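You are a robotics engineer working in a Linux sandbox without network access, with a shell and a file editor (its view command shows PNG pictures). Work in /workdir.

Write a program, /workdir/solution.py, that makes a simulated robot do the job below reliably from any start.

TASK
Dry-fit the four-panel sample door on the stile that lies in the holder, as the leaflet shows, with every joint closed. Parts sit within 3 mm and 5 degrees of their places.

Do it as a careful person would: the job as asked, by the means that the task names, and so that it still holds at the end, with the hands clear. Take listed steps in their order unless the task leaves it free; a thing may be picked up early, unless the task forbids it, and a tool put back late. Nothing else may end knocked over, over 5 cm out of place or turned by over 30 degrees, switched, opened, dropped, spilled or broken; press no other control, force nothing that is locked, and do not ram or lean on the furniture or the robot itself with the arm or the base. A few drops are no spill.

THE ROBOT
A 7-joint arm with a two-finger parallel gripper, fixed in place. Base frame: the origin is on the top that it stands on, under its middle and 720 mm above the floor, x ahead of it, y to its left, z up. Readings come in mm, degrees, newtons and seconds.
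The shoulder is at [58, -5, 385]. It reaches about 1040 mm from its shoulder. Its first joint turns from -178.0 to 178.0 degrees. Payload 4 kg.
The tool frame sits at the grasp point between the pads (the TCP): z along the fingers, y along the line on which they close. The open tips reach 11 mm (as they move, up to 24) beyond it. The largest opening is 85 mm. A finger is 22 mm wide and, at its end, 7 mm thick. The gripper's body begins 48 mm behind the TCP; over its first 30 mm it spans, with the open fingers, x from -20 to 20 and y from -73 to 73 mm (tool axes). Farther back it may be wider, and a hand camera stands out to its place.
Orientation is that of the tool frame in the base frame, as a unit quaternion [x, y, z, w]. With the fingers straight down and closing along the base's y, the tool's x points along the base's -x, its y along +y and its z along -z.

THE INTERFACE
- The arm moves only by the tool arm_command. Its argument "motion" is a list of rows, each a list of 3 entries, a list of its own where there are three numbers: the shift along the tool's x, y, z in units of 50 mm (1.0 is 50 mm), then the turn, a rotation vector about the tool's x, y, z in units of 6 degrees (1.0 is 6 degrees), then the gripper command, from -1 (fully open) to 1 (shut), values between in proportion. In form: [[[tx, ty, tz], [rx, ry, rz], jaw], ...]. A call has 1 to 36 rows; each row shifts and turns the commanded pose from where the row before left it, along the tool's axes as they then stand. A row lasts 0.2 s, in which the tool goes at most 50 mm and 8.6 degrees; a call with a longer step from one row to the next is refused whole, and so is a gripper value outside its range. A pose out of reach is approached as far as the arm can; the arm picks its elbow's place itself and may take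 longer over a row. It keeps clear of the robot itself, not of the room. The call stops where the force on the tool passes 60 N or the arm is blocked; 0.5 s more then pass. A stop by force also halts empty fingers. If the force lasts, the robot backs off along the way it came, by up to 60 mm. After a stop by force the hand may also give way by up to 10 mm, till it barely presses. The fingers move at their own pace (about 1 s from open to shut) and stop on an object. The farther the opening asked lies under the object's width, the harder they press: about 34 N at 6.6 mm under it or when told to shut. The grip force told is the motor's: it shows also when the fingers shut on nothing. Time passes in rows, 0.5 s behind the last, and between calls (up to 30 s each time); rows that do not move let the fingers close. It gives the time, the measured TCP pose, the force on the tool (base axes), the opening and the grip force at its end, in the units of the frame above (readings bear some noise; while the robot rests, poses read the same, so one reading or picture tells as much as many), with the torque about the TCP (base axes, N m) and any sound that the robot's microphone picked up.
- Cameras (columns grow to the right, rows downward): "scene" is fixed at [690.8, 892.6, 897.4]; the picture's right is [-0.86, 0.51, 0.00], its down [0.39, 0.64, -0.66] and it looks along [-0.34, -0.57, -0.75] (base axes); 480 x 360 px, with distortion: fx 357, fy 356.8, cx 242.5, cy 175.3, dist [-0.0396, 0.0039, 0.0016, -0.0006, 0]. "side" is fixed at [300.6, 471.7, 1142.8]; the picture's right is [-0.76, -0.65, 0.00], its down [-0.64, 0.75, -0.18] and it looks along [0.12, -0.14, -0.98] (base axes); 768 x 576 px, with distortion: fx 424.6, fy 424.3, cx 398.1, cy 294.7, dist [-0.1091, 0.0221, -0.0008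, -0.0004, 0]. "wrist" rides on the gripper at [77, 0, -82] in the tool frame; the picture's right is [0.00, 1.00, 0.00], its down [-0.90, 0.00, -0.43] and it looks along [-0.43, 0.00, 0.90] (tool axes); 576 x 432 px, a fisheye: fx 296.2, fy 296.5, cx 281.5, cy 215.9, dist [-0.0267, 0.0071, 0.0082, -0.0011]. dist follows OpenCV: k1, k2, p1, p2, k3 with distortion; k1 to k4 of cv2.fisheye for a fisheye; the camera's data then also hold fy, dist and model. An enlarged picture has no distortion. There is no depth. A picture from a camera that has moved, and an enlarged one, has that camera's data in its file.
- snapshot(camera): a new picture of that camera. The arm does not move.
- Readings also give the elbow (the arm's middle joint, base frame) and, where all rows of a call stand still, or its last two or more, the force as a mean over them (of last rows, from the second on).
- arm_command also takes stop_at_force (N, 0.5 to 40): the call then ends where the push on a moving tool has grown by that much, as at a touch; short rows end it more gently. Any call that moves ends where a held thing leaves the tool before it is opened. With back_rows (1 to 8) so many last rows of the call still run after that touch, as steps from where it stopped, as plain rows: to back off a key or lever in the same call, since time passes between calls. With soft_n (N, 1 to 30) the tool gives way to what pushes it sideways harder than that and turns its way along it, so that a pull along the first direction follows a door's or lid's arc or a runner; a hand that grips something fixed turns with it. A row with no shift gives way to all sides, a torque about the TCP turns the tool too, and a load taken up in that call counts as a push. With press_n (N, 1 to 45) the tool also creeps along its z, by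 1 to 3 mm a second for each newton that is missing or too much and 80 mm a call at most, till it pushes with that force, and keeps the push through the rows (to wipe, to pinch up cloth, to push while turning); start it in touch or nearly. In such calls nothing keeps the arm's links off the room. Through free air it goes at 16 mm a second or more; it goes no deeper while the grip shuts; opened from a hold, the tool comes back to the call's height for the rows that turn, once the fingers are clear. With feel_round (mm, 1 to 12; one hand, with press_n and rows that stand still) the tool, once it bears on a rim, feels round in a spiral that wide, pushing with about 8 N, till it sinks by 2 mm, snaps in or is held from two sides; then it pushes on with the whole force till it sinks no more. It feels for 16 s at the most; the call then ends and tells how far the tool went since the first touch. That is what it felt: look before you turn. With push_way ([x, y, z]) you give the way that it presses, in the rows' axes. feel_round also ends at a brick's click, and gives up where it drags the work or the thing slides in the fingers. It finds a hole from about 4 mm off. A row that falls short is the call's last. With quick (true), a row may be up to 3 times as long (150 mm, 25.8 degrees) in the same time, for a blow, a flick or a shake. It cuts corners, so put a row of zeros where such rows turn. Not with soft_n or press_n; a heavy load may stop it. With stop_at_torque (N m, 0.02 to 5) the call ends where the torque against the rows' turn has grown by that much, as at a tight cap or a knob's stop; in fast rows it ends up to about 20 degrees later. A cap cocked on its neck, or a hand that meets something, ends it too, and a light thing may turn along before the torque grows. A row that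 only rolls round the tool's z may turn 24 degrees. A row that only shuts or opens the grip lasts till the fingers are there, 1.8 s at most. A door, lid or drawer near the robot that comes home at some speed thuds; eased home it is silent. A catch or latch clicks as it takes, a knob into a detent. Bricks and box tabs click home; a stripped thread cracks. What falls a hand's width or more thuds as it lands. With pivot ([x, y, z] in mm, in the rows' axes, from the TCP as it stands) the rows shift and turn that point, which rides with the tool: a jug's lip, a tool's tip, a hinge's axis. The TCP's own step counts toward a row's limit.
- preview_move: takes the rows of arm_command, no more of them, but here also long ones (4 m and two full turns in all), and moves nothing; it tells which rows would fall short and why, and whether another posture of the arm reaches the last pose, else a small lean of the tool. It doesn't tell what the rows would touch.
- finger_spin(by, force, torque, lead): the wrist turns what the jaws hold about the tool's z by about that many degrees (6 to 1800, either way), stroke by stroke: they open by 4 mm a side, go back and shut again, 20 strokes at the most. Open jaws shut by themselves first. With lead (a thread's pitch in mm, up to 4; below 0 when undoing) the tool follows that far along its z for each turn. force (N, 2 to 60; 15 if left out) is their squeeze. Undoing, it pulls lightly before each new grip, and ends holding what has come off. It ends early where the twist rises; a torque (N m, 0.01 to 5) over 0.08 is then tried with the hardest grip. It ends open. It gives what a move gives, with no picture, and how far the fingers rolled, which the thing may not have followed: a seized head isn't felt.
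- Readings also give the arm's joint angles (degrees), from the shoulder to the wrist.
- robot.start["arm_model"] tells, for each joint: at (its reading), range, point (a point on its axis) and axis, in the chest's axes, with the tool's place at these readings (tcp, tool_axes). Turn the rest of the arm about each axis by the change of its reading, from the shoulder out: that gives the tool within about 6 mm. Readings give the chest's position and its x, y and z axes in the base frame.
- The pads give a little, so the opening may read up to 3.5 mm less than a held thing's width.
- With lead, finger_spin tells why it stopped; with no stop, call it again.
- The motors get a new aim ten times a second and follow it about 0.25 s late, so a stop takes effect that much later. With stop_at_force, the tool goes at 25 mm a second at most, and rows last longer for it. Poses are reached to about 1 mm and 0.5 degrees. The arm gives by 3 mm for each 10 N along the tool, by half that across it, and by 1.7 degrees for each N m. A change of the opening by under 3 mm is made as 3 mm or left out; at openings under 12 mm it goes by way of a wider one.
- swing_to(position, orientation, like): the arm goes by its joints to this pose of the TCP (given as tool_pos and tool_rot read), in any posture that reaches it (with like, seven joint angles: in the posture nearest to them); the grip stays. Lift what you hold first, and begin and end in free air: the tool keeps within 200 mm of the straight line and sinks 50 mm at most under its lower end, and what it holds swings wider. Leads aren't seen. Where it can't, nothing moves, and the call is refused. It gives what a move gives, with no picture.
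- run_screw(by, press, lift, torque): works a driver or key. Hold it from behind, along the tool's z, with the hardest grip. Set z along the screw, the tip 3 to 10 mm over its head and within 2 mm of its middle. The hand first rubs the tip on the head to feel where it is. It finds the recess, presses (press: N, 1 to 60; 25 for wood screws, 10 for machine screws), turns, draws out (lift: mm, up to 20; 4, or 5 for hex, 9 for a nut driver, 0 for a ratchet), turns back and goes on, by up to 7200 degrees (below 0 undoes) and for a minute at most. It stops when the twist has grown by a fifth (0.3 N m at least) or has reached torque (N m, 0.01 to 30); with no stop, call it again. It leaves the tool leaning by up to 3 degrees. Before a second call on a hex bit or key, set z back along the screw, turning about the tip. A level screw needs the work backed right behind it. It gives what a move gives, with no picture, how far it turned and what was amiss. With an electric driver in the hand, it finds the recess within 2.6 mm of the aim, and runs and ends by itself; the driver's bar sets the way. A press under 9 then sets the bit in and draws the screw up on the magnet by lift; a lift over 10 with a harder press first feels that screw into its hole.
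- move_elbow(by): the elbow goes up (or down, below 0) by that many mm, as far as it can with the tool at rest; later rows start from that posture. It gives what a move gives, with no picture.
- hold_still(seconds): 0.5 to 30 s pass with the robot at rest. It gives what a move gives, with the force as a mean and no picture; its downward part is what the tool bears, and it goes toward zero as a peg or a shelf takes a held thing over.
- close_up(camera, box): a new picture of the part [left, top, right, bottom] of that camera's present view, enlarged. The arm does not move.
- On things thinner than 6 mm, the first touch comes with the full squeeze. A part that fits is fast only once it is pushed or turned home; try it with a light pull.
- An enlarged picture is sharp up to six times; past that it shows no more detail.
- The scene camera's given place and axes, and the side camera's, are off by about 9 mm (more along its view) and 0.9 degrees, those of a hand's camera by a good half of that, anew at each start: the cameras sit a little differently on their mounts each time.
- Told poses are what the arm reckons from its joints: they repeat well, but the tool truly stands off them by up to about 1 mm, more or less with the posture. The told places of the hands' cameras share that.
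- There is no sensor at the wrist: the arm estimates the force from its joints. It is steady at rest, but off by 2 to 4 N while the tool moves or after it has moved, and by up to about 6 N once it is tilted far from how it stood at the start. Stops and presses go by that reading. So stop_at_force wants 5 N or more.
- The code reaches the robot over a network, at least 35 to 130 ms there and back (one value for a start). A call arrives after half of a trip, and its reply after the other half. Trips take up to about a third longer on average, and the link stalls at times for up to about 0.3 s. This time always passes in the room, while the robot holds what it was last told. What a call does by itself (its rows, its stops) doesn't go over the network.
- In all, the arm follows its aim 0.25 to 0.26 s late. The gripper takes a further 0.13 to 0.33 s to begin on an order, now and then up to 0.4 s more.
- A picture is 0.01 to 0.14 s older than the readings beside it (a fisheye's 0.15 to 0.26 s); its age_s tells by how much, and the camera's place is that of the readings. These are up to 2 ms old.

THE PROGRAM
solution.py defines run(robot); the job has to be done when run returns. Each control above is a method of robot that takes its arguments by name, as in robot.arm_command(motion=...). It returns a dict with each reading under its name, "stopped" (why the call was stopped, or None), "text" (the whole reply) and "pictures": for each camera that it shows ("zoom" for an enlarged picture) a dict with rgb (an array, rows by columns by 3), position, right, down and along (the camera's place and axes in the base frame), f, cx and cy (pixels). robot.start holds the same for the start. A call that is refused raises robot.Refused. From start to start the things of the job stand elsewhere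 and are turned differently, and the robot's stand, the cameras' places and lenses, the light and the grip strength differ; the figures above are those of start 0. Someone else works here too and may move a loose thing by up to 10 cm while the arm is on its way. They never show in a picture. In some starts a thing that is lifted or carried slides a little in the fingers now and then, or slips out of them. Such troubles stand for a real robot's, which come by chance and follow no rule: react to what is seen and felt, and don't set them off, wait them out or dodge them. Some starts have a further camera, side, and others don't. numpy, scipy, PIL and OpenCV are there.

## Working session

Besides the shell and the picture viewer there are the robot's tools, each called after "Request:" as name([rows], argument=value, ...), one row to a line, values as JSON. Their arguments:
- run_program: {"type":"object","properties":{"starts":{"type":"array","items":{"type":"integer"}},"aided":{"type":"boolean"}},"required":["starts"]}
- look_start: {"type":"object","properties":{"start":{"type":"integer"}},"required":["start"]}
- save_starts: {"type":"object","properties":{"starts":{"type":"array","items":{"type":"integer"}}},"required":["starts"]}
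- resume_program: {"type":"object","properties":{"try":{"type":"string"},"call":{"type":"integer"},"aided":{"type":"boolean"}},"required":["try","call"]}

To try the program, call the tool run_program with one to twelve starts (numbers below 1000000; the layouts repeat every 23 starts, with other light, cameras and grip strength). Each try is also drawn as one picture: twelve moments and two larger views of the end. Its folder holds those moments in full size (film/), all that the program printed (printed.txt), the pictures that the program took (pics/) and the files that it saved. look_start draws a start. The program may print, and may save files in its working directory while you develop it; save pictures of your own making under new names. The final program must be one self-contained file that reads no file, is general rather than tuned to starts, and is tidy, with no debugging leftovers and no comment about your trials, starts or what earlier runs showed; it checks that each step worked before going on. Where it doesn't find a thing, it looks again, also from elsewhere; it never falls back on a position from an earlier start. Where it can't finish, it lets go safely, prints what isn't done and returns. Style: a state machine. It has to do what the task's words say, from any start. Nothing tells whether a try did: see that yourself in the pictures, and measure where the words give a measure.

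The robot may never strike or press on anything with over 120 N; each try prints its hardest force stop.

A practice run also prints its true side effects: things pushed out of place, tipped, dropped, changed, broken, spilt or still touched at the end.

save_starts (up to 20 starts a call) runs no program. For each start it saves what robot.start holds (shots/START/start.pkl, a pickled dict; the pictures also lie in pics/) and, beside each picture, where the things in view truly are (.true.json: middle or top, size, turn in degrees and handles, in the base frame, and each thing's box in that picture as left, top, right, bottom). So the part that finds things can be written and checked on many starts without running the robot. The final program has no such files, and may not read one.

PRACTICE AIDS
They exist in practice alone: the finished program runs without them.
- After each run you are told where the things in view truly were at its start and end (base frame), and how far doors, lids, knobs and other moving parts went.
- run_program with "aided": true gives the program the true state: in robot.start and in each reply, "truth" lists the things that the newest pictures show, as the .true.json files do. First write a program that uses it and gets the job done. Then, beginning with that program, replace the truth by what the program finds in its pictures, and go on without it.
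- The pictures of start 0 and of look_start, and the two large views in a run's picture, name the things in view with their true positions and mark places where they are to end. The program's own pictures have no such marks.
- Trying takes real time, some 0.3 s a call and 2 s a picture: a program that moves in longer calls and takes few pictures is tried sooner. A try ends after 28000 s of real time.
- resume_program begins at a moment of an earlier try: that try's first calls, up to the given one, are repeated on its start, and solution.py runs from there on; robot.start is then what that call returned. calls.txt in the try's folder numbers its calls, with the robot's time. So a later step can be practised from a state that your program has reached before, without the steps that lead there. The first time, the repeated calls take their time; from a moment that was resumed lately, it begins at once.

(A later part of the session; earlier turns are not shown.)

```bash
cd /workdir; cat src/d_arm.py; cat dev/ed.py dev/drop.sh dev/x_drop.py dev/sum.sh dev/note.py build.sh
```

```text
# ----------------------------------------------------------------------------
# The arm: reach, moves and pictures
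# ----------------------------------------------------------------------------

class Trouble(Exception):
    """A step did not work out."""


class Arm:
    """The robot, with the pose that it was last told (aim) and the pose that it reads (pose)."""

    FULL_OPENING = 85.0

    def __init__(self, robot):
        self.robot = robot
        model = robot.start["arm_model"]
        shoulder, elbow, wrist = (np.array(model["point"][i]) for i in (1, 3, 5))
        self.shoulder = np.array([*model["point"][0][:2], shoulder[2]]) + robot.start["chest position"]
        self.links = norm(np.array([elbow - shoulder, wrist - elbow, model["tcp"] - wrist]))
        self.limits = np.array(model["range"])
        self.jaw = -1.0
        self.read(robot.start)
        self.aim = self.pose
        self.lenses = {name: View(robot.start["pictures"][name]) for name in ("wrist", "scene")}
        self.camera = inverse(self.pose) @ self.lenses["wrist"].told
        self.mounts = {"wrist": np.eye(4)}      # how each calibrated camera sits, from its told pose
        self.anchors = {}                       # shifts that make a camera agree with the place at hand

    def read(self, reply):
        self.reply = reply
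        self.pose = pose_of(reply["tool_pos"], np.degrees(Rotation.from_quat(reply["tool_rot"]).as_rotvec()))
        self.force = np.array(reply.get("mean force", reply["wrist_force"]), float)
        self.opening = reply["gripper_width"]
        self.stopped = reply.get("stopped")

    # -- reach

    def wrist(self, tool):
        return tool[:3, 3] - self.links[2] * tool[:3, 2]

    def posture(self, tool):
        """Joint angles for a tool pose with the elbow up, and the room left to the joint limits."""
        upper, fore, _ = self.links
        x, y, z = self.wrist(tool) - self.shoulder
        cosine = (x * x + y * y + z * z - upper ** 2 - fore ** 2) / (2 * upper * fore)
        elbow = np.arccos(np.clip(cosine, -1, 1))
        base = np.arctan2(y, x)
        lift = np.arctan2(np.hypot(x, y), z) - np.arctan2(fore * np.sin(elbow), upper + fore * np.cos(elbow))
        base, lift, elbow = np.degrees([base, lift, elbow])
        rest = (spin(y=-lift - elbow) @ spin(z=-base) @ tool @ spin(z=180))[:3, :3]
        roll, pitch, turn = np.degrees([np.arctan2(rest[1, 2], rest[0, 2]), np.arccos(np.clip(rest[2, 2], -1, 1)),
                                        np.arctan2(rest[2, 1], -rest[2, 0])])
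        ease = max(min(110 - abs(roll), pitch - 12), 5)     # a wrist that is straight or bent back is a last choice
        if abs(roll) > 110:
            roll, pitch, turn = wrap(roll + 180), -pitch, wrap(turn + 180)
        joints = np.array([base, lift, 0, elbow, -roll, pitch, -turn])
        room = np.minimum(joints - self.limits[:, 0], self.limits[:, 1] - joints)
        return joints, min(*room[[1, 5, 6]], 110 + base, 98 - base, lift + 8, elbow - 22, 2.5 * room[3], ease,
                           self.limits[6, 1] - abs(turn + roll) * (pitch < 25))

    def room(self, *tools):
        return min(self.posture(tool)[1] for tool in tools)

    def eased(self, tool):
        """The pose, drawn toward the base or turned where the arm would have to stretch or overbend its wrist."""
        for _ in range(15):
            offset = self.wrist(tool) - self.shoulder
            most = np.sqrt(max((0.98 * self.links[:2].sum()) ** 2 - offset[2] ** 2, 0))
            tool = shift(*offset[:2] * min(most / norm(offset[:2]) - 1, 0)) @ tool
            if abs(self.posture(tool)[0][5]) < self.limits[5, 1] - 2:
                break
            axis = np.cross(tool[:3, 2], np.subtract(*self.forearm(tool)[:2])) @ tool[:3, :3]
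            tool = tool @ spin(*(2 * axis / norm(axis)))
        return tool

    def forearm(self, tool):
        """Points along the forearm, from the wrist on."""
        base, lift, _, elbow = self.posture(tool)[0][:4]
        return self.wrist(tool) - np.outer((0, 70, 140, 210), (spin(z=base) @ spin(y=lift + elbow))[:3, 2])

    def bearing(self, point):
        return float(np.degrees(np.arctan2(*(np.asarray(point)[:2] - self.shoulder[:2])[::-1])))

    def way_to(self, goal, step, turn):
        """Poses from here to the goal, in which the hand keeps off the base and the wrist never winds up."""
        def describe(tool, roll):
            swing = np.cross((0, 0, -1), tool[:3, 2])
            swing *= tilt_of(tool) / max(norm(swing), 1e-9)
            wound = self.bearing(self.wrist(tool)) + roll
            return np.r_[tool[:3, 3], swing[:2], wound + wrap(yaw_of(spin(*-swing) @ tool) - wound)]

        def offsets(tool):
            return np.array([tool[:2, 3], self.wrist(tool)[:2]]) - self.shoulder[:2]

        start = describe(self.aim, self.reply["joint angles"][6])
        end = describe(goal, self.posture(goal)[0][6])
        nearest = np.min([norm(offsets(self.aim)), norm(offsets(goal)), (200, 260)], 0)
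        most_back = min(self.posture(self.aim)[0][1], self.posture(goal)[0][1], 0) - 2
        count = int(np.ceil(max(norm((end - start)[:3]) / step, norm((end - start)[3:]) / turn, 1)))
        poses = []
        for x, y, z, *swing, yaw in np.linspace(start, end, count + 1)[1:]:
            tool = shift(x, y, z) @ spin(*swing) @ hand_down(yaw)
            points = offsets(tool)
            outward = points[0] / norm(points[0])
            short = np.maximum(nearest ** 2 - norm(points) ** 2, 0)
            push = (np.sqrt((points @ outward) ** 2 + short) - np.abs(points @ outward)).max()
            while self.posture(shift(*(push * outward)) @ tool)[0][1] < most_back:
                push += 10
            poses.append(shift(*(push * outward)) @ tool)
        return poses

    def looking_at(self, point, yaw, lean, distance, ahead=0.0):
        """The tool pose that has the point this far from the camera, so many degrees above its axis."""
        tool = hand_down(yaw, lean)
        sight = apply(tool @ self.camera @ spin(x=ahead), (0, 0, distance))
        return shift(*(point - sight)) @ tool

    # -- moves

    def follow(self, poses, step=30.0, turn=6.0, rest=1, **options):
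        """Go through the poses in straight rows; False if a call was stopped on the way."""
        rows, last = [], self.aim
        for goal in poses:
            start, twist = last, between(last, goal)
            count = int(np.ceil(max(norm(twist[:3]) / step, norm(twist[3:]) / turn, 1e-6)))
            for k in range(1, count + 1):
                pose = start @ from_twist(twist * k / count)
                rows.append((between(last, pose), pose))
                last = pose
        rows += [(np.zeros(6), last)] * rest
        for first in range(0, len(rows), 36):
            batch = rows[first:first + 36]
            motion = [[(t[:3] / 50).tolist(), (t[3:] / 6).tolist(), self.jaw] for t, _ in batch]
            self.read(self.robot.arm_command(motion=motion, **options))
            self.aim = batch[-1][1]
            error = between(self.aim, self.pose)
            if self.stopped or norm(error[:3]) > 15 or norm(error[3:]) > 5:
                self.aim = self.pose
                return False
        return True

    def move(self, *poses, **options):
        """Go through free air; being stopped is trouble."""
        if not self.follow(poses, **options):
            note("SHORT", between(poses[-1], self.pose).round(1), self.force, self.stopped)
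            raise Trouble(f"the arm stopped short: {self.stopped or 'it could not follow'}")
        error = between(self.aim, self.pose)
        drift = np.r_[0.3 * error[:3] if norm(error[:3]) < 1.2 else 0.8 * error[:3],
                      error[3:] * (norm(error[3:]) > 0.8)]
        self.aim = self.aim @ from_twist(drift)

    def raise_elbow(self):
        """Bring the elbow back up where it has swung out sideways."""
        lift = self.posture(self.aim)[0][1]
        sunk = self.shoulder[2] + self.links[0] * np.cos(np.radians(lift)) - self.reply["elbow"][2]
        if sunk > 25 and lift > 15:
            self.read(self.robot.move_elbow(by=float(sunk)))
            note("elbow", sunk, self.reply["joint angles"], self.stopped, between(self.aim, self.pose))

    def far_from(self, tool, base_or_hand=60.0):
        """Whether the joints are far from the usual posture at a pose."""
        joints, room = self.posture(tool)
        slack = (base_or_hand, 60, 60, 120, 120, 120, 2 * base_or_hand)
        return room > 0 and (np.abs(joints - self.reply["joint angles"]) > slack).any()

    def swing(self, tool):
        """Go by the joints to a pose, and to the usual posture there; stay where there is no such way."""
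        try:
            self.read(self.robot.swing_to(position=tool[:3, 3].tolist(), like=self.posture(tool)[0].tolist(),
                                          orientation=Rotation.from_matrix(tool[:3, :3]).as_quat().tolist()))
        except self.robot.Refused:
            note("swing refused")
            return
        note("swing", self.posture(tool)[0], self.reply["joint angles"], self.stopped, between(tool, self.pose))
        self.aim = self.pose
        if self.stopped:
            raise Trouble(f"the arm stopped short: {self.stopped}")

    def wait(self, seconds):
        self.read(self.robot.hold_still(seconds=seconds))

    def set_jaw(self, opening):
        """The opening that the fingers take during the next move."""
        self.jaw = float(np.clip(1 - 2 * opening / self.FULL_OPENING, -1, 1))

    def grip(self, opening):
        self.set_jaw(opening)
        self.follow([], rest=4)

    # -- pictures

    def snapshot(self, camera="wrist"):
        return self.placed(View(self.robot.snapshot(camera=camera)["pictures"][camera]), camera)

    def close_up(self, points, margin=10.0, camera="wrist"):
        """An enlarged picture round some points."""
        lens = self.lenses[camera]
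        if camera == "wrist":
            lens.told = self.pose @ self.camera
        frame = self.placed(lens, camera).frame(points, margin)
        return self.placed(View(self.robot.close_up(camera=camera, box=frame)["pictures"]["zoom"]), camera)

    def placed(self, view, camera):
        """The view with its camera's true pose, and with the hand in its way."""
        view.pose = self.anchors.get(camera, np.eye(4)) @ view.told @ self.mounts.get(camera, np.eye(4))
        view.hand = self.pose
        view.blockers = [(hand_shape(round(self.opening), with_camera=camera != "wrist"), self.pose, 1.0)]
        return view
def rep(f,a,b,n=1):
    p='/workdir/src/'+[x for x in __import__('os').listdir('/workdir/src') if x.startswith(f+'_')][0]; s=open(p).read()
    assert s.count(a)>=1,(f,a)
    assert n!=1 or s.count(a)==1,('many',f,a)
    open(p,'w').write(s.replace(a,b))
def cut(f,a,b,new):
    p='/workdir/src/'+[x for x in __import__('os').listdir('/workdir/src') if x.startswith(f+'_')][0]; s=open(p).read()
    i=s.index(a); j=s.index(b,i) if b else len(s)
    open(p,'w').write(s[:i]+new+s[j:])
# usage: drop.sh "dict" most seed [rows]
cd /workdir
echo "DROP_P=$1; DROP_MOST=$2; DROP_SEED=$3; DROP_ROWS=${4:-(0,0,0,1,1,2,2,3,4,6,9,13)}" > /tmp/dropcfg.py
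sh build.sh dev/x_drop.py /tmp/dropcfg.py

import random as _random
class _Proxy:
    def __init__(s,robot): s.r=robot; s.row=None; s.open=0
    def __getattr__(s,k): return getattr(s.r,k)
    def arm_command(s,motion,**o):
        if s.row is None: return s.r.arm_command(motion=motion,**o)
        if s.row>=len(motion)-1 and len(motion)==36:
            s.row-=len(motion); s.row=max(s.row,0); return s.r.arm_command(motion=motion,**o)
        k=min(s.row,len(motion)-1); s.row=None
        m=[list(r) for r in motion[:k+3]]
        for r in m[k:]: r[2]=s.open
        m+=[[[0,0,0],[0,0,0],s.open]]*3
        s.r.arm_command(motion=m)
        rep=dict(s.r.arm_command(motion=[[[0,0,0],[0,0,0],1.0]]*5)); rep['stopped']='INDUCED DROP at row %d'%k
        return rep
_carry=Job.carry
def _dcarry(self):
    R=self._rng; p=self.part
    if self.tries['induced',p]<DROP_MOST and R.random()<DROP_P.get(p.kind,0):
        self.tries['induced',p]+=1
        self.robot.row=R.choice(DROP_ROWS)
        self.robot.open=float(np.clip(1-2*(self.plan.grip.width+25)/85,-1,1))
        note('INDUCE',p.name,self.robot.row)
    return _carry(self)
Job.carry=_dcarry
def run(robot):
    j=Job(_Proxy(robot)); j._rng=_random.Random(int(abs(robot.start['pictures']['scene']['position'][0])*1000)+DROP_SEED); j.run()
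for d in /workdir/runs/$1*; do echo "#### $d"; python3 - $d ${2:-200} <<'P'
import sys,re
out=[];line=''
for l in open(sys.argv[1]+'/log.txt'):
    w=l.split()
    if l.startswith('INDUCE'): out.append(line); line='DROP %s %s:'%(w[1],w[2])
    elif l.startswith('found'): line+=' found(%s)'%','.join(str(round(float(x))) for x in re.findall(r'-?[\d.]+',l)[:3])
    elif l.startswith('no plan'): line+=' NOPLAN'
    elif l.startswith('plan'):
        m=re.search(r'short \S+ (\w+) \[(.*?)\] tilts (\S+) (\S+)',l); z=round(float(m.group(2).split()[2]))
        if m.group(1)!='seat' or float(w[1])>12: line+=' %s@%d(%d/%d)'%(m.group(1),z,float(m.group(3)),float(m.group(4)))
    elif l.startswith('MET'): line+=' MET'
    elif l.startswith('BLOCKED'): line+=' blk'
    elif l.startswith('gap'): line+=' g%.0f'%max(float(x) for x in re.findall(r'-?[\d.]+',l)[:2])
    elif l.startswith('swing refused'): line+=' noswing'
    elif l.startswith('==') and w[1] in('SURVEY','MAKE_ROOM','DRAG','PARK','SET_DOWN','GIVE_UP','RECOVER'): line+=' '+{'SURVEY':'S','RECOVER':'R'}.get(w[1],w[1])
out.append(line)
for o in out: print(' ',o[:int(sys.argv[2])])
P
done


import pickle
_n=[0]
np.set_printoptions(precision=2,suppress=True,linewidth=200)
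def _shape(s):
    for k,v in globals().items():
        if v is s: return k
        if isinstance(v,dict) and k.isupper():
            for kk,vv in v.items():
                if vv is s: return '%s[%r]'%(k,kk)
    return s.solids
def _view(v):
    d={k:x for k,x in v.__dict__.items() if k not in('rgb','blurred','unblocked','blockers')}
    d['jpg']=cv2.imencode('.jpg',v.rgb.astype(np.uint8),[1,96])[1]
    d['blockers']=[(_shape(s),p,m) for s,p,m in v.blockers]
    return d
def note(*a,fit=None,job=None,views=None):
    if job is not None:
        _n[0]+=1; a=a+('#%d'%_n[0],); b=job.bench
        with open('job%03d.pkl'%_n[0],'wb') as f:
            pickle.dump(dict(views=[_view(v) for v in views],door=b.door,mount=job.arm.mounts,fixtures={_shape(k):v for k,v in b.fixtures.items()},
                parts=[(p.pose,p.astray,p.fitted) for p in b.parts],reply={k:v for k,v in job.arm.reply.items() if k!='pictures'}),f)
    if fit is not None:
        _n[0]+=1; a=a+('#%d'%_n[0],)
        with open('fit%03d.pkl'%_n[0],'wb') as f:
            pickle.dump(dict(views=[_view(v) for v in fit.views],shape=_shape(fit.shape),guess=fit.guess,pose=fit.pose,basis=fit.basis,
                         others=[(_shape(s),p) for s,p in fit.others]),f)
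    with open('log.txt','a') as f: print(*a,file=f)
cd /workdir; cat src/[a-z]_*.py dev/note.py "$@" > solution.py; python3 -m pyflakes solution.py 2>/dev/null; python3 -c "import solution"
```

```bash
cd /workdir; cat src/a_geom.py
```

```text
import collections
import dataclasses
import enum
import functools
import itertools
import operator

import cv2
import numpy as np
from scipy.ndimage import gaussian_filter
from scipy.optimize import least_squares, linear_sum_assignment
from scipy.spatial import ConvexHull, cKDTree
from scipy.spatial.transform import Rotation


# ----------------------------------------------------------------------------
# Rigid poses: 4 x 4 matrices, in millimetres and degrees
# ----------------------------------------------------------------------------

def pose_of(position=(0, 0, 0), turn=(0, 0, 0)):
    """The pose with this position and rotation vector."""
    pose = np.eye(4)
    pose[:3, :3] = Rotation.from_rotvec(np.radians(turn)).as_matrix()
    pose[:3, 3] = position
    return pose


def shift(x=0.0, y=0.0, z=0.0):
    return pose_of((x, y, z))


def spin(x=0.0, y=0.0, z=0.0):
    return pose_of(turn=(x, y, z))


def twist_of(pose):
    """Position and rotation vector of a pose, as six numbers."""
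    return np.r_[pose[:3, 3], np.degrees(Rotation.from_matrix(pose[:3, :3]).as_rotvec())]


def from_twist(twist):
    return pose_of(twist[:3], twist[3:])


def inverse(pose):
    return np.linalg.inv(pose)


def between(a, b):
    """The twist that takes pose a to pose b, in the axes of a."""
    return twist_of(inverse(a) @ b)


def apply(pose, points):
    return np.asarray(points, float) @ pose[:3, :3].T + pose[:3, 3]


def yaw_of(pose):
    return np.degrees(np.arctan2(pose[1, 0], pose[0, 0]))


def opposed(a, b):
    """Whether the x axes of two poses run against each other."""
    return a[:3, 0] @ b[:3, 0] < 0


def wrap(angle):
    return (angle + 180.0) % 360.0 - 180.0


def norm(vectors):
    return np.linalg.norm(vectors, axis=-1)


def raised(pose, by):
    return shift(z=by) @ pose


def at_height(pose, z):
    return raised(pose, z - pose[2, 3])


def tilt_of(tool):
    """How far the fingers are from pointing straight down."""
    return np.degrees(np.arccos(np.clip(-tool[2, 2], -1, 1)))


def withdrawn(tool, by):
    """The tool moved back as nearly upward as keeps the fingers in their planes."""
    way = np.array([0, 0, 1]) - tool[2, 1] * tool[:3, 1]
    return shift(*(by * way / norm(way))) @ tool


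def hand_down(yaw, lean=0.0):
    """Fingers down, camera toward yaw; a positive lean tips the hand away from its camera."""
    return spin(z=yaw) @ spin(y=-lean) @ spin(x=180)


# ----------------------------------------------------------------------------
# Shapes: unions of convex solids. Every part has x along the door, y through
# it and z up, about its own middle.
# ----------------------------------------------------------------------------

class Shape:
    """Convex solids, each given by its corners, with sample points along the outer edges."""

    def __init__(self, solids, spacing=2.0):
        self.solids, planes = solids, []
        for corners in solids:
            faces = ConvexHull(corners).equations
            planes.append(faces[np.unique(faces.round(4) + 0.0, axis=0, return_index=True)[1]])
        self.planes = np.vstack(planes)
        self.starts = np.cumsum([0] + [len(p) for p in planes[:-1]])
        self.low, self.high = np.vstack(solids).min(0), np.vstack(solids).max(0)
        edges = []
        for corners, faces in zip(solids, planes):
            on = np.abs(corners @ faces[:, :3].T + faces[:, 3]) < 1e-3
            for i, j in itertools.combinations(range(len(corners)), 2):
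                if (on[i] & on[j]).sum() == 2:
                    edges.append(self.edge(corners[i], corners[j], faces[on[i] & on[j], :3], spacing))
        self.points, self.tangents, self.faces = map(np.concatenate, zip(*edges))
        self.lines = np.repeat(np.arange(len(edges)), [len(e[0]) for e in edges])

    def edge(self, a, b, faces, spacing):
        """Points, tangents and face normals where this edge is not buried in another solid."""
        count = round(norm(b - a) / spacing - 0.4)
        points = a + (b - a) * (np.arange(count)[:, None] + 0.5) / max(count, 1)
        for mix in ((1, -0.2), (-0.2, 1)):
            points = points[~self.holds(points + 0.05 * np.dot(mix, faces))]
        count = len(points)
        return points, np.tile((b - a) / norm(b - a), (count, 1)), np.tile(faces, (count, 1, 1))

    def distance(self, points):
        """About how far outside the solid each point lies; below zero inside."""
        heights = points @ self.planes[:, :3].T + self.planes[:, 3]
        return np.maximum.reduceat(heights, self.starts, axis=1).min(1)

    def holds(self, points):
        return self.distance(points) < 0

    def hides(self, eye, points, margin):
        """Which points this solid hides from the eye (both in its own frame)."""
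        heights = points @ self.planes[:, :3].T + self.planes[:, 3] - margin
        rates = (eye - points) @ self.planes[:, :3].T
        rates[np.abs(rates) < 1e-9] = 1e-9
        crossing = -heights / rates
        enters = np.maximum.reduceat(np.where(rates < 0, crossing, 0), self.starts, axis=1)
        leaves = np.minimum.reduceat(np.where(rates > 0, crossing, 1), self.starts, axis=1)
        return (leaves > enters).any(1)

    def above(self, z):
        """Keep only the edges above this height."""
        keep = self.points[:, 2] > z
        self.points, self.tangents = self.points[keep], self.tangents[keep]
        self.faces, self.lines = self.faces[keep], self.lines[keep]
        return self

    def corners(self):
        return box(*np.column_stack([self.low, self.high]).ravel())

    def nearby(self, points, within):
        """Those of the points that lie near its box."""
        return points[((points > self.low - within) & (points < self.high + within)).all(1)]

    def body(self, count):
        """Points strewn evenly through it."""
        points = np.random.default_rng(0).uniform(self.low, self.high, (8 * count, 3))
        return points[self.holds(points)][:count]


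def assembly(things, spacing=2.0):
    """One shape made of some (shape, pose) things."""
    return Shape([apply(pose, solid) for shape, pose in things for solid in shape.solids], spacing)


def clearance(shape, pose, things, most=10.0):
    """About how far a shape stays from the nearest of some (shape, pose) things."""
    for other, place in things:
        relative = inverse(place) @ pose
        for solid, points in ((other, apply(relative, shape.points)),
                              (shape, apply(inverse(relative), other.points[::2]))):
            most = solid.distance(solid.nearby(points, most)).min(initial=most)
        if most < 0:
            break
    return most


class Relief:
    """How high things stand over each place of the bench, with a margin round them."""

    CELL, HALF, MARGIN = 5.0, 1500.0, 15.0

    def __init__(self, things):
        heights = np.zeros((round(2 * self.HALF / self.CELL),) * 2, np.float32)
        solids = [apply(pose, solid) for shape, pose in things for solid in shape.solids]
        for solid in sorted(solids, key=lambda corners: corners[:, 2].max()):
            cv2.fillConvexPoly(heights, cv2.convexHull(self.cells(solid)), solid[:, 2].max())
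        self.heights = cv2.dilate(heights, np.ones((9, 9))) + self.MARGIN

    def cells(self, points):
        return np.rint((points[:, :2] + self.HALF) / self.CELL).astype(np.int32)

    def lift(self, points, floor=0.0):
        """By how much the points have to rise to pass over everything and over the floor."""
        columns, rows = self.cells(points).T
        return max(0.0, (np.maximum(self.heights[rows, columns], floor) - points[:, 2]).max())


def box(x0, x1, y0, y1, z0, z1):
    return np.array(list(itertools.product((x0, x1), (y0, y1), (z0, z1))), float)


def slab(length, width, z0, z1, x=0.0, y=0.0):
    return box(x - length / 2, x + length / 2, y - width / 2, y + width / 2, z0, z1)


def tenon(length, height, x=0.0):
    """A tongue with chamfered upper and lower ends."""
    half, cut = height / 2, 2 * CHAMFER
    return np.vstack([slab(length, TONGUE, LEAD_IN - half, half - LEAD_IN, x),
                      slab(length - cut, TONGUE - cut, -half, half, x)])


THICK = 26.0            # of stiles, rails and muntins
GROOVE = 7.6            # width of the grooves
GROOVE_DEPTH = 8.0
TONGUE = 7.0            # thickness of tenons and panel rims
CHAMFER = 1.25          # width of the chamfers on tenons and rims
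LEAD_IN = 2.1           # length of a tenon's chamfer
TENON = 24.3            # length of a rail's tenons
RAIL = 140.0            # a rail from shoulder to shoulder
STILE_LENGTH = 424.0
STILE_HEIGHT = 40.0
STILE_TOP = 52.0        # top of the stile in the holder
RAIL_WIDTH = {"wide": 60.0, "lock": 50.0, "narrow": 40.0}
RAIL_PLACE = {"wide": -170.0, "lock": -15.0, "narrow": 180.0}
BAY_WIDTH = {"short": 100.0, "long": 150.0}
BAY_PLACE = {"short": -90.0, "long": 85.0}
PANEL_HEIGHT = 70.5
MUNTIN_HEIGHT = 30.0
BLOCK_SLOTS = (-100, 0, 100)
STAND_SLOTS = (-90, -30, 30, 90)
SLOT_FLOOR, SLOT_TOP = 12.0, 20.0
HAND_CAMERA = (77.0, 0.0, -82.0)


def cheeks(length, height):
    return [slab(length, (THICK - GROOVE) / 2, -height / 2, height / 2, y=side * (THICK + GROOVE) / 4)
            for side in (-1, 1)]


def stile_shape():
    ends = [-STILE_LENGTH / 2, STILE_LENGTH / 2]
    ends[1:1] = [x + side * (RAIL_WIDTH[name] / 2 - 8.8)
                 for name, x in RAIL_PLACE.items() for side in (-1, 1)]
    tops = (20, -6, 12, -6, 12, -6, 20)
    core = [box(a, b, -GROOVE / 2, GROOVE / 2, -20, top) for a, b, top in zip(ends, ends[1:], tops)]
    return Shape(cheeks(STILE_LENGTH, STILE_HEIGHT) + core).above(6)


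def top_stile_shape():
    """The stile with its groove down."""
    run = STILE_LENGTH - 42
    plugs = [slab(21, GROOVE, -20, GROOVE_DEPTH - 20, side * (run + 21) / 2) for side in (-1, 1)]
    return Shape(cheeks(STILE_LENGTH, STILE_HEIGHT) + [slab(STILE_LENGTH, GROOVE, GROOVE_DEPTH - 20, 20)] + plugs)


def rail_shape(name):
    half = RAIL_WIDTH[name] / 2
    left = -half if name == "wide" else GROOVE_DEPTH - half
    right = half if name == "narrow" else half - GROOVE_DEPTH
    core = box(left, right, -GROOVE / 2, GROOVE / 2, -RAIL / 2, RAIL / 2)
    return Shape(cheeks(2 * half, RAIL) + [core, tenon(2 * half - 18, RAIL + 2 * TENON)])


def muntin_shape(bay):
    body, core = BAY_WIDTH[bay] - 2, MUNTIN_HEIGHT - 2 * GROOVE_DEPTH
    stubs = [tenon(7.0, core, side * (body + 7) / 2) for side in (-1, 1)]
    return Shape(cheeks(body, MUNTIN_HEIGHT) + [slab(body, GROOVE, -core / 2, core / 2)] + stubs)


def panel_shape(bay):
    def layer(inset, thickness):
        half = PANEL_HEIGHT / 2 - inset
        return slab(BAY_WIDTH[bay] + 14 - 2 * inset, thickness, -half, half)

    return Shape([np.vstack([layer(0, TONGUE - 2 * CHAMFER), layer(1.5, TONGUE)]),
                  np.vstack([layer(9.6, TONGUE), layer(21, 16)])])


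def finger_reach(opening):
    """How far the finger tips reach beyond the TCP."""
    return float(np.interp(opening, (0, 26, 50, 70, 85), (24, 23.5, 20.5, 16, 11)))


@functools.cache
def hand_shape(opening, with_camera=True):
    """The gripper with its camera in the tool frame, about as it takes up room."""
    half, tip = opening / 2, finger_reach(opening)
    knuckle = float(np.interp(opening, (0, 40, 85), (63, 67, 73)))
    solids = [slab(40, 76, -100, -48)]
    if with_camera:
        solids += [slab(76, 90, -330, -95), box(-50, -25, -18, 18, -120, -80),
                   box(66, 101, -18, 18, -110, -80), box(30, 88, -46, 46, -170, -135)]
    for side in (-1, 1):
        solids.append(np.vstack([slab(23, 7.5, tip - 40, tip, y=side * (half + 3.75)),
                                 slab(23, 11, tip - 40, tip - 30, y=side * (half + 5.5))]))
        solids.append(np.vstack([slab(38, 20, tip - 44, tip - 36, y=side * (half + 10)),
                                 slab(38, 60, -85, -62, y=side * (knuckle - 30))]))
    return Shape(solids, spacing=6.0)


STILE = stile_shape()
TOP_STILE = top_stile_shape()
RAILS = {name: rail_shape(name) for name in RAIL_WIDTH}
STANDING_RAILS = [(RAILS[name], shift(x, 0, (STILE_HEIGHT + RAIL) / 2)) for name, x in RAIL_PLACE.items()]
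RAIL_TOPS = assembly(STANDING_RAILS).above(130)
FRAME = assembly(STANDING_RAILS + [(STILE, np.eye(4))]).above(6)
MUNTINS = {bay: muntin_shape(bay) for bay in BAY_WIDTH}
PANELS = {bay: panel_shape(bay) for bay in BAY_WIDTH}
HOLDER = Shape([slab(470, 100, 0, 12)]
               + [slab(22, 67, 12, 36, x=s * 224) for s in (-1, 1)]
               + [slab(89, 20, 12, 36, x=s * 145.5, y=t * 23.5) for s in (-1, 1) for t in (-1, 1)])
STILE_IN_HOLDER = assembly([(STILE, np.eye(4)), (HOLDER, shift(z=STILE_HEIGHT / 2 - STILE_TOP))])
BLOCK = Shape([slab(100, 270, 0, 34)])
STAND = Shape([slab(130, 220, 0, SLOT_FLOOR)]
              + [slab(130, 7, SLOT_FLOOR, SLOT_TOP, y=y + s * 8) for y in STAND_SLOTS for s in (-1, 1)])
LEAFLET = Shape([np.vstack([slab(420, 193, 0, 1), slab(420, 2, 264, 265, y=95.5)])], spacing=6.0)
COLUMN = Shape([slab(130, 130, 0, 270)], spacing=30.0)
ROBOT_PLATE = Shape([box(-95, 125, -122, 207, 0, 100)], spacing=6.0)
ROBOT_POSTS = Shape([slab(96, 96, 100, 440, x=60), slab(70, 70, 100, 900, -50, 165)], spacing=6.0)
```

```bash
cd /workdir; cat src/b_vision.py; cat dev/t45.py; cat dev/lib.py dev/off.py | head -90
```

```text
# ----------------------------------------------------------------------------
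# Vision: fitting the edges of known shapes to pictures
# ----------------------------------------------------------------------------

class View:
    """A picture with its lens, its pose and the solids that may block its sight."""

    def __init__(self, picture):
        self.rgb = np.asarray(picture["rgb"], np.float32)
        axes = np.column_stack([picture["right"], picture["down"], picture["along"]])
        self.pose = self.told = pose_of(picture["position"], np.degrees(Rotation.from_matrix(axes).as_rotvec()))
        self.focal = np.array([picture["f"], picture.get("fy", picture["f"])], float)
        self.centre = np.array([picture["cx"], picture["cy"]], float)
        self.model, self.dist = picture.get("model"), picture.get("dist")
        self.size = np.array(self.rgb.shape[1::-1])
        self.hand = None
        self.blockers = []
        self.blurred = {}
        self.unblocked = None

    def project(self, points):
        """Pixels of points in the base frame; far outside for those out of sight."""
        p = apply(inverse(self.pose), points)
        flat = p[..., :2] / np.maximum(p[..., 2:], 1e-3)
        r = np.maximum(norm(flat), 1e-9)[..., None]
        if self.model == "fisheye":
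            angle = np.arctan(r)
            flat = flat / r * angle * np.polyval([*self.dist[::-1], 1], angle ** 2)
        elif self.model == "radial":
            k1, k2, p1, p2, k3 = self.dist
            x, y, rr = flat[..., :1], flat[..., 1:], np.minimum(r * r, 4)
            flat = flat * np.polyval([k3, k2, k1, 1], rr) + np.concatenate(
                [2 * p1 * x * y + p2 * (rr + 2 * x * x), p1 * (rr + 2 * y * y) + 2 * p2 * x * y], -1)
        return np.where(r < 2.2, flat * self.focal + self.centre, -1e4)

    def shows(self, pixels, margin=3):
        return ((pixels > margin) & (pixels < self.size - 1 - margin)).all(-1)

    def sees(self, points, blockers):
        seen = self.shows(self.project(points))
        for shape, pose, margin in blockers + self.blockers:
            local = inverse(pose)
            seen[seen] = ~shape.hides(apply(local, self.pose[:3, 3]), apply(local, points[seen]),
                                      margin)
        return seen

    def frame(self, points, margin):
        """The box for an enlarged picture that holds those of the points that are in sight."""
        pixels = self.project(points[self.sees(points, [])])
        if not len(pixels):
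            return [0, 0, *self.size.tolist()]
        low, high = pixels.min(0) - margin, pixels.max(0) + margin
        half = np.clip((high - low) / 2, self.size[0] / 12, self.size / 2)
        middle = np.clip((low + high) / 2, half, self.size - half)
        return np.r_[middle - half, middle + half].round().tolist()

    def clear(self):
        """The pixels that none of the blockers covers."""
        if self.unblocked is None:
            covered = np.zeros(self.rgb.shape[:2], np.uint8)
            for shape, pose, _ in self.blockers:
                for solid in shape.solids:
                    rim = (solid[:, None] + solid) / 2
                    pixels = self.project(apply(pose, rim.reshape(-1, 3)))
                    pixels = pixels[pixels[:, 0] > -1e3].astype(np.int32)
                    if len(pixels):
                        cv2.fillConvexPoly(covered, cv2.convexHull(pixels), 1)
            self.unblocked = cv2.dilate(covered, np.ones((13, 13))) == 0
        return self.unblocked

    def sample(self, pixels, blur):
        if blur not in self.blurred:
            self.blurred[blur] = cv2.GaussianBlur(self.rgb, (0, 0), blur)
        grid = pixels.reshape(len(pixels), -1, 2).astype(np.float32)
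        colours = cv2.remap(self.blurred[blur], grid, None, cv2.INTER_LINEAR,
                            borderMode=cv2.BORDER_REPLICATE)
        return colours.reshape(*pixels.shape[:-1], 3)


class Probe:
    """What one picture shows across each visible edge point of a shape."""

    def __init__(self, view, shape, pose, others, reach, step=1):
        points = apply(pose, shape.points)
        blockers = [(shape, pose, -0.05)] + [(s, p, 0.3) for s, p in others]
        eye = apply(inverse(pose), view.pose[:3, 3])
        fronts = (np.einsum("nij,nj->ni", shape.faces, eye - shape.points) > 0).sum(1)
        index = np.flatnonzero(fronts > 0)
        index = index[view.sees(points[index], blockers)]
        pixels = view.project(points[index])
        along = view.project(points[index] + shape.tangents[index] @ pose[:3, :3].T) - pixels
        depth = norm(points[index] - view.pose[:3, 3])
        facing = norm(along) * depth / view.focal[0]
        keep = (facing > 0.12) & ~self.crowded(pixels, along, depth, shape.lines[index])
        self.index, self.pixels = index[keep], pixels[keep]
        crease = np.sqrt(np.clip(1 - shape.faces[self.index].prod(1).sum(1), 0, 1))
        self.weight = np.minimum(facing[keep] * 1.5, 1) * np.where(fronts[self.index] == 1, 1.0, crease / 2)
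        along = along[keep] / norm(along[keep])[:, None]
        self.normal = along[:, ::-1] * (1, -1)
        self.step, self.reach = step, reach
        local = shape.points[self.index]
        self.slopes = np.column_stack(
            [((view.project(apply(pose @ from_twist(0.02 * unit), local)) - self.pixels)
              * self.normal).sum(1) for unit in np.eye(6)]) / (0.02 * step)
        self.offsets = np.zeros((len(local), 2 * reach + 1))
        self.peaks = self.offsets.copy()
        if len(local):
            self.find_peaks(view, along)

    @staticmethod
    def crowded(pixels, along, depth, lines):
        """Points that lie too close beside a nearer, parallel edge to be told from it."""
        hidden = np.zeros(len(pixels), bool)
        if len(pixels) > 1:
            unit = along / np.maximum(norm(along), 1e-6)[:, None]
            radius = max(4.0, 1.5 * np.percentile(norm(along), 90))
            i, j = cKDTree(pixels).query_pairs(radius, output_type="ndarray").T
            across = np.abs(((pixels[j] - pixels[i]) * unit[i, ::-1] * (1, -1)).sum(1))
            close = (lines[i] != lines[j]) & (across < 3) & (np.abs((unit[i] * unit[j]).sum(1)) > 0.95)
            close &= np.abs(depth[i] - depth[j]) > 3
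            hidden[np.where(depth[i] > depth[j], i, j)[close]] = True
        return hidden

    def find_peaks(self, view, along):
        across = np.arange(-self.reach - 2, self.reach + 3) * self.step
        grid = (self.pixels[:, None, None] + across[:, None, None] * self.normal[:, None, None]
                + np.array([-2, -1, 0, 1, 2])[:, None] * 1.2 * along[:, None, None])
        colours = view.sample(grid, 0.7 * self.step).mean(2)
        rise = norm(colours[:, 2:] - colours[:, :-2]) / 2
        left, mid, right = rise[:, :-2], rise[:, 1:-1], rise[:, 2:]
        strength = np.maximum(mid - 1.5, 0)
        strength *= (mid >= left) & (mid > right) & view.shows(grid[:, 2:-2, 2], 1)
        self.peaks = strength / (strength + 7)
        bend = np.minimum(left - 2 * mid + right, -1e-6)
        self.offsets = (np.arange(-self.reach, self.reach + 1)
                        + np.clip(0.5 * (left - right) / bend, -0.5, 0.5))

    def match(self, twist, width):
        """The offset and the worth of the best edge near where the twist puts each point."""
        worth = self.peaks * np.exp(-0.5 * ((self.offsets - (self.slopes @ twist)[:, None]) / width) ** 2)
        best = worth.argmax(1)[:, None]
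        return (np.take_along_axis(self.offsets, best, 1)[:, 0],
                np.take_along_axis(worth, best, 1)[:, 0])


class Fit:
    """The pose of a shape that best explains its edges in some pictures.

    spread holds the expected error of the guess, as a twist about the pivot.
    score is the share of the visible edges that were found, and support the
    same for the edges that fix each axis.
    """

    REACH = 30

    def __init__(self, views, shape, guess, spread, others=(), pivot=(0, 0, 0)):
        self.views, self.shape, self.others = views, shape, list(others)
        self.guess = self.pose = guess
        self.basis = np.diag(np.asarray(spread, float))
        self.basis[:3, 3:] = np.radians(np.cross(pivot, self.basis[3:, 3:])).T
        self.support, self.seen = np.zeros(6), np.zeros(6)
        self.covariance = self.basis @ self.basis.T
        self.count, self.score = 0, 0.0
        slopes = np.vstack([probe.slopes for probe in self.probes(1)]) @ self.basis
        if len(slopes) < 8:
            return
        travel = 2.5 * np.percentile(norm(slopes), 90)
        while travel > 3:
            step = int(np.ceil(travel / self.REACH))
            self.search(travel / step, step)
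            travel = 5 * step * (step > 1)
        for widths in ((2.5, 2, 1.5, 1.2), (1.5, 1.2, 1.0), (1.0, 1.0)):
            self.refine(widths)

    def probes(self, reach, step=1):
        return [Probe(v, self.shape, self.pose, self.others, reach, step) for v in self.views]

    def search(self, travel, step):
        """Scatter poses that move the edges by up to travel steps, then finer ones round the best."""
        probes = self.probes(self.REACH + 8, step)
        slopes = np.vstack([probe.slopes for probe in probes]) @ self.basis
        if len(slopes) < 8:
            return
        table = np.vstack([probe.peaks * probe.weight[:, None] for probe in probes])
        axes = np.linalg.eigh(slopes.T @ slopes)[1]
        unit = 1 / np.maximum(np.percentile(np.abs(slopes @ axes), 98, 0), 1e-6)
        telling = np.minimum(norm(slopes @ axes * unit), 1.5)
        table *= (telling / telling.mean())[:, None]
        thin = slice(None, None, len(slopes) // 500 + 1)
        slopes, table = slopes[thin].astype(np.float32), np.pad(table[thin], ((0, 0), (1, 1)))
        columns = np.arange(table.shape[1])
        off = np.linalg.solve(self.basis, between(self.guess, self.pose))
        random = np.random.default_rng(0)
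        cloud, size = np.zeros((1, 6)), travel / 2
        for width, keep in ((travel / 6 + 1, 150), (travel / 12 + 1, 60), (1.5, 30), (1.1, 10), (0.9, 1)):
            soft = (table[:, None] * np.exp(-0.5 * ((columns[:, None] - columns) / width) ** 2)).max(2)
            jumps = random.standard_t(3, (2400, 6)) * np.minimum(size * unit, 1.0)
            cloud = np.vstack([cloud, np.resize(cloud, jumps.shape) + jumps @ axes.T])
            column = np.clip(cloud.astype(np.float32) @ slopes.T + len(columns) / 2, 0, len(columns) - 1)
            score = soft[np.arange(len(soft)), column.astype(np.int16)].sum(1)
            score -= 0.4 * ((cloud + off) ** 2).sum(1)
            cloud, size = cloud[np.argsort(-score)[:keep]], 0.5 * width
        self.pose = self.pose @ from_twist(self.basis @ cloud[0])

    def refine(self, widths):
        probes = self.probes(7)
        slopes = np.vstack([p.slopes for p in probes])
        if not len(slopes):
            return
        share = np.concatenate([p.weight for p in probes])
        prior = inverse(self.basis @ self.basis.T)
        off, twist = between(self.guess, self.pose), np.zeros(6)
        for width in widths:
            offset, worth = map(np.concatenate, zip(*(p.match(twist, width) for p in probes)))
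            weighted = slopes.T * worth * share / 1.5
            self.covariance = inverse(weighted @ slopes + prior)
            twist = self.covariance @ (weighted @ offset - prior @ off)
        self.pose = self.pose @ from_twist(twist)
        found = worth > 0.2
        pull = (slopes / np.maximum(np.abs(slopes).max(0), 1e-9)) ** 2 * share[:, None]
        self.seen = pull.sum(0)
        self.support = found @ pull / np.maximum(self.seen, 1e-9)
        self.count, self.score = len(found), float(found @ share / share.sum())


def calibrate(fits, stile):
    """How the hand camera sits on its mount, where the stile is, and how many of its fits agree with both."""
    arm_error = np.diag([0.35, 0.35, 0.35, 0.05, 0.05, 0.05]) ** 2
    seen = [(fit.views[0].told, inverse(fit.views[0].pose) @ fit.pose,
             np.linalg.cholesky(inverse(fit.covariance + arm_error)).T) for fit in fits]
    spread = np.array([4, 4, 6, 0.6, 0.6, 0.6, 30, 30, 0.4, 0.08, 0.05, 5])

    def errors(x):
        mount, pose = from_twist(x[:6]), stile @ from_twist(x[6:])
        return np.concatenate([w @ between(pose, told @ mount @ relative)
                               for told, relative, w in seen] + [x / spread])

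    x = np.zeros(12)
    for loss in ("soft_l1", "cauchy"):
        x = least_squares(errors, x, loss=loss, f_scale=2.0).x
    misses = np.abs(errors(x)[:-len(x)]).reshape(-1, 6).max(1)
    return from_twist(x[:6]), stile @ from_twist(x[6:]), int((misses < 6).sum())
exec(open('/workdir/dev/off.py').read())
for run in sys.argv[1:]:
    out=[]
    for l in open(f'/workdir/runs/{run}/log.txt'):
        if l.startswith('=='): state=l.split()[1]; first=True
        if l.startswith('INDUCE top'): out.append('DROP')
        if (l.startswith('   fit') or l.startswith('found')) and state in ('APPROACH','GRASP','ALIGN','HUNT') and len(out)<19:
            n=int(l.split('#')[1]); raw=pickle.load(open(f'/workdir/runs/{run}/fit{n:03d}.pkl','rb'))
            if raw['shape']!='TOP_STILE' or not first: continue
            first=state=='GRASP'
            d=loadfit(run,n); f=R(); f.__dict__.update(d)
            out.append(state[:2]+'%d'%groove_evidence(f,2))
    print(run,' '.join(out))
import sys,json,glob,os,time,pickle
import numpy as np, cv2
from PIL import Image
np.set_printoptions(precision=2,suppress=True,linewidth=170)
for f in sorted(glob.glob('/workdir/src/[a-z]_*.py')): exec(compile(open(f).read(),f,'exec'),globals())
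def load(path):
    path=path.replace('.png','')
    d=json.load(open(path+'.json')); d['rgb']=np.array(Image.open(path+'.png').convert('RGB')); return d
def draw(view,items,name=None,scale=1):
    im=cv2.resize(view.rgb.astype(np.uint8),None,fx=scale,fy=scale,interpolation=cv2.INTER_CUBIC)
    for k,(shape,pose) in enumerate(items):
        p=Probe(view,shape,pose,[o for j,o in enumerate(items) if j!=k],4)
        if not len(p.index): continue
        off,w=p.match(np.zeros(6),1.0)
        for uv,ww in zip(p.pixels,w):
            cv2.circle(im,tuple(np.rint((uv+.5)*scale-.5).astype(int)),1,(0,0,255) if ww>0.2 else (255,0,0),-1)
    if name: Image.fromarray(im).save(name)
    return im
def mont(ims,cols,name='/tmp/a.png'):
    h=max(m.shape[0] for m in ims);w=max(m.shape[1] for m in ims)
    W=np.zeros((h*((len(ims)+cols-1)//cols),w*cols,3),np.uint8)
    for i,m in enumerate(ims): W[(i//cols)*h:(i//cols)*h+m.shape[0],(i%cols)*w:(i%cols)*w+m.shape[1]]=m
    Image.fromarray(W).save(name)
def lines(view,shape,pose,others=()):
    p=Probe(view,shape,pose,others,9); off,w=p.match(np.zeros(6),4.0)
    for l in np.unique(shape.lines[p.index]):
        m=(shape.lines[p.index]==l)&(w>0.25)
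        if m.sum()<2: continue
        P=shape.points[p.index][m]; t=shape.tangents[p.index][m][0]; s=p.slopes[m,:3].mean(0)
        print('  pt',P.mean(0),'t',t.argmax(),'n',m.sum(),'px %.2f'%np.median(off[m]),'slope',s,'mm',np.where(np.abs(s)>0.4*np.abs(s).max(),np.median(off[m])/np.where(np.abs(s)>1e-6,s,1),np.nan),'w %.2f'%w[m].mean())
def note(*a): print(*a)
def _sh(s): return eval(s) if isinstance(s,str) else Shape(s,spacing=6.0)
def loadfit(run,n):
    d=pickle.load(open(glob.glob('/workdir/runs/%s*/fit%03d.pkl'%(run,n))[0],'rb'))
    vs=[]
    for x in d['views']:
        v=View.__new__(View); v.__dict__.update(x); v.rgb=cv2.imdecode(x['jpg'],1).astype(np.float32); v.blurred={}; v.unblocked=None
        v.blockers=[(_sh(s),p,m) for s,p,m in x['blockers']]; vs.append(v)
    d['views']=vs; d['shape']=_sh(d['shape']); d['others']=[(_sh(s),p) for s,p in d['others']]
    B=d['basis']; d['spread']=np.diag(B).copy()
    K=np.degrees(B[:3,3:])/np.maximum(d['spread'][3:],1e-9); d['pivot']=np.array([K[2,1],K[0,2],K[1,0]])
    return d
def refit(d,**k):
    a=dict(views=d['views'],shape=d['shape'],guess=d['guess'],spread=d['spread'],others=d['others'],pivot=d['pivot']); a.update(k); return Fit(**a)
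def drawfit(d,pose=None):
    ims=[]
    for view in d['views']:
        im=view.rgb.astype(np.uint8).copy()
        p=Probe(view,d['shape'],d['pose'] if pose is None else pose,d['others'],4)
        if len(p.index):
            off,w=p.match(np.zeros(6),1.0)
            for uv,ww in zip(p.pixels,w): cv2.circle(im,tuple(np.rint(uv).astype(int)),1,(0,0,255) if ww>0.2 else (255,0,0),-1)
        ims.append(im)
    return ims
exec(open('/workdir/dev/lib.py').read())
def truth(s):
    T={}
    for f in glob.glob(f'/workdir/shots/{s}/pics/*.true.json'):
        for t in json.load(open(f))['things']:
            T[(t['name'],tuple(t['centre']))]=t
    return list(T.values())
def views(s,run='009'):
    st=pickle.load(open(f'/workdir/shots/{s}/start.pkl','rb'))
    tool=pose_of(st['tool_pos'],np.degrees(Rotation.from_quat(st['tool_rot']).as_rotvec()))
    cam=inverse(tool)@View(st['pictures']['wrist']).told
    V=[]
    for f in sorted(glob.glob(f'/workdir/runs/{run}_start{s}/pics/*_wrist.png'))[1:]:
        v=View(load(f)); v.blockers=[(hand_shape(85,False),v.told@inverse(cam),1.0)]; V.append(v)
    return V
def note(*a,**k): pass
class R: pass
def offline(s):
    r=R(); r.start=pickle.load(open(f'/workdir/shots/{s}/start.pkl','rb')); arm=Arm(r)
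    V=views(s); T=truth(s); b=Bench()
    d=[t for t in T if t['name']=='door stile' and t['tilt']==0][0]
    b.door=shift(*d['centre'])@spin(z=d['yaw'])
    t0=time.time(); b.find_loose_parts(V); 
    return arm,b,T,time.time()-t0

def _views(L):
    vs=[]
    for x in L:
        v=View.__new__(View); v.__dict__.update(x); v.rgb=cv2.imdecode(x['jpg'],1).astype(np.float32); v.blurred={}; v.unblocked=None
        v.blockers=[(_sh(s),p,m) for s,p,m in x['blockers']]; vs.append(v)
    return vs
def loadjob(run,n=None):
    f=sorted(glob.glob('/workdir/runs/%s/job%s.pkl'%(run,'*' if n is None else '%03d'%n)))[0]
    d=pickle.load(open(f,'rb')); s=int(run.split('start')[1])%23
    r=R(); r.start=pickle.load(open(f'/workdir/shots/{s if s<12 else 0}/start.pkl','rb')); arm=Arm(r); arm.mounts=d['mount'] if isinstance(d['mount'],dict) else {'wrist':d['mount']}
    b=Bench(); b.door=d['door']; b.fixtures={_sh(k):v for k,v in d['fixtures'].items()}
```

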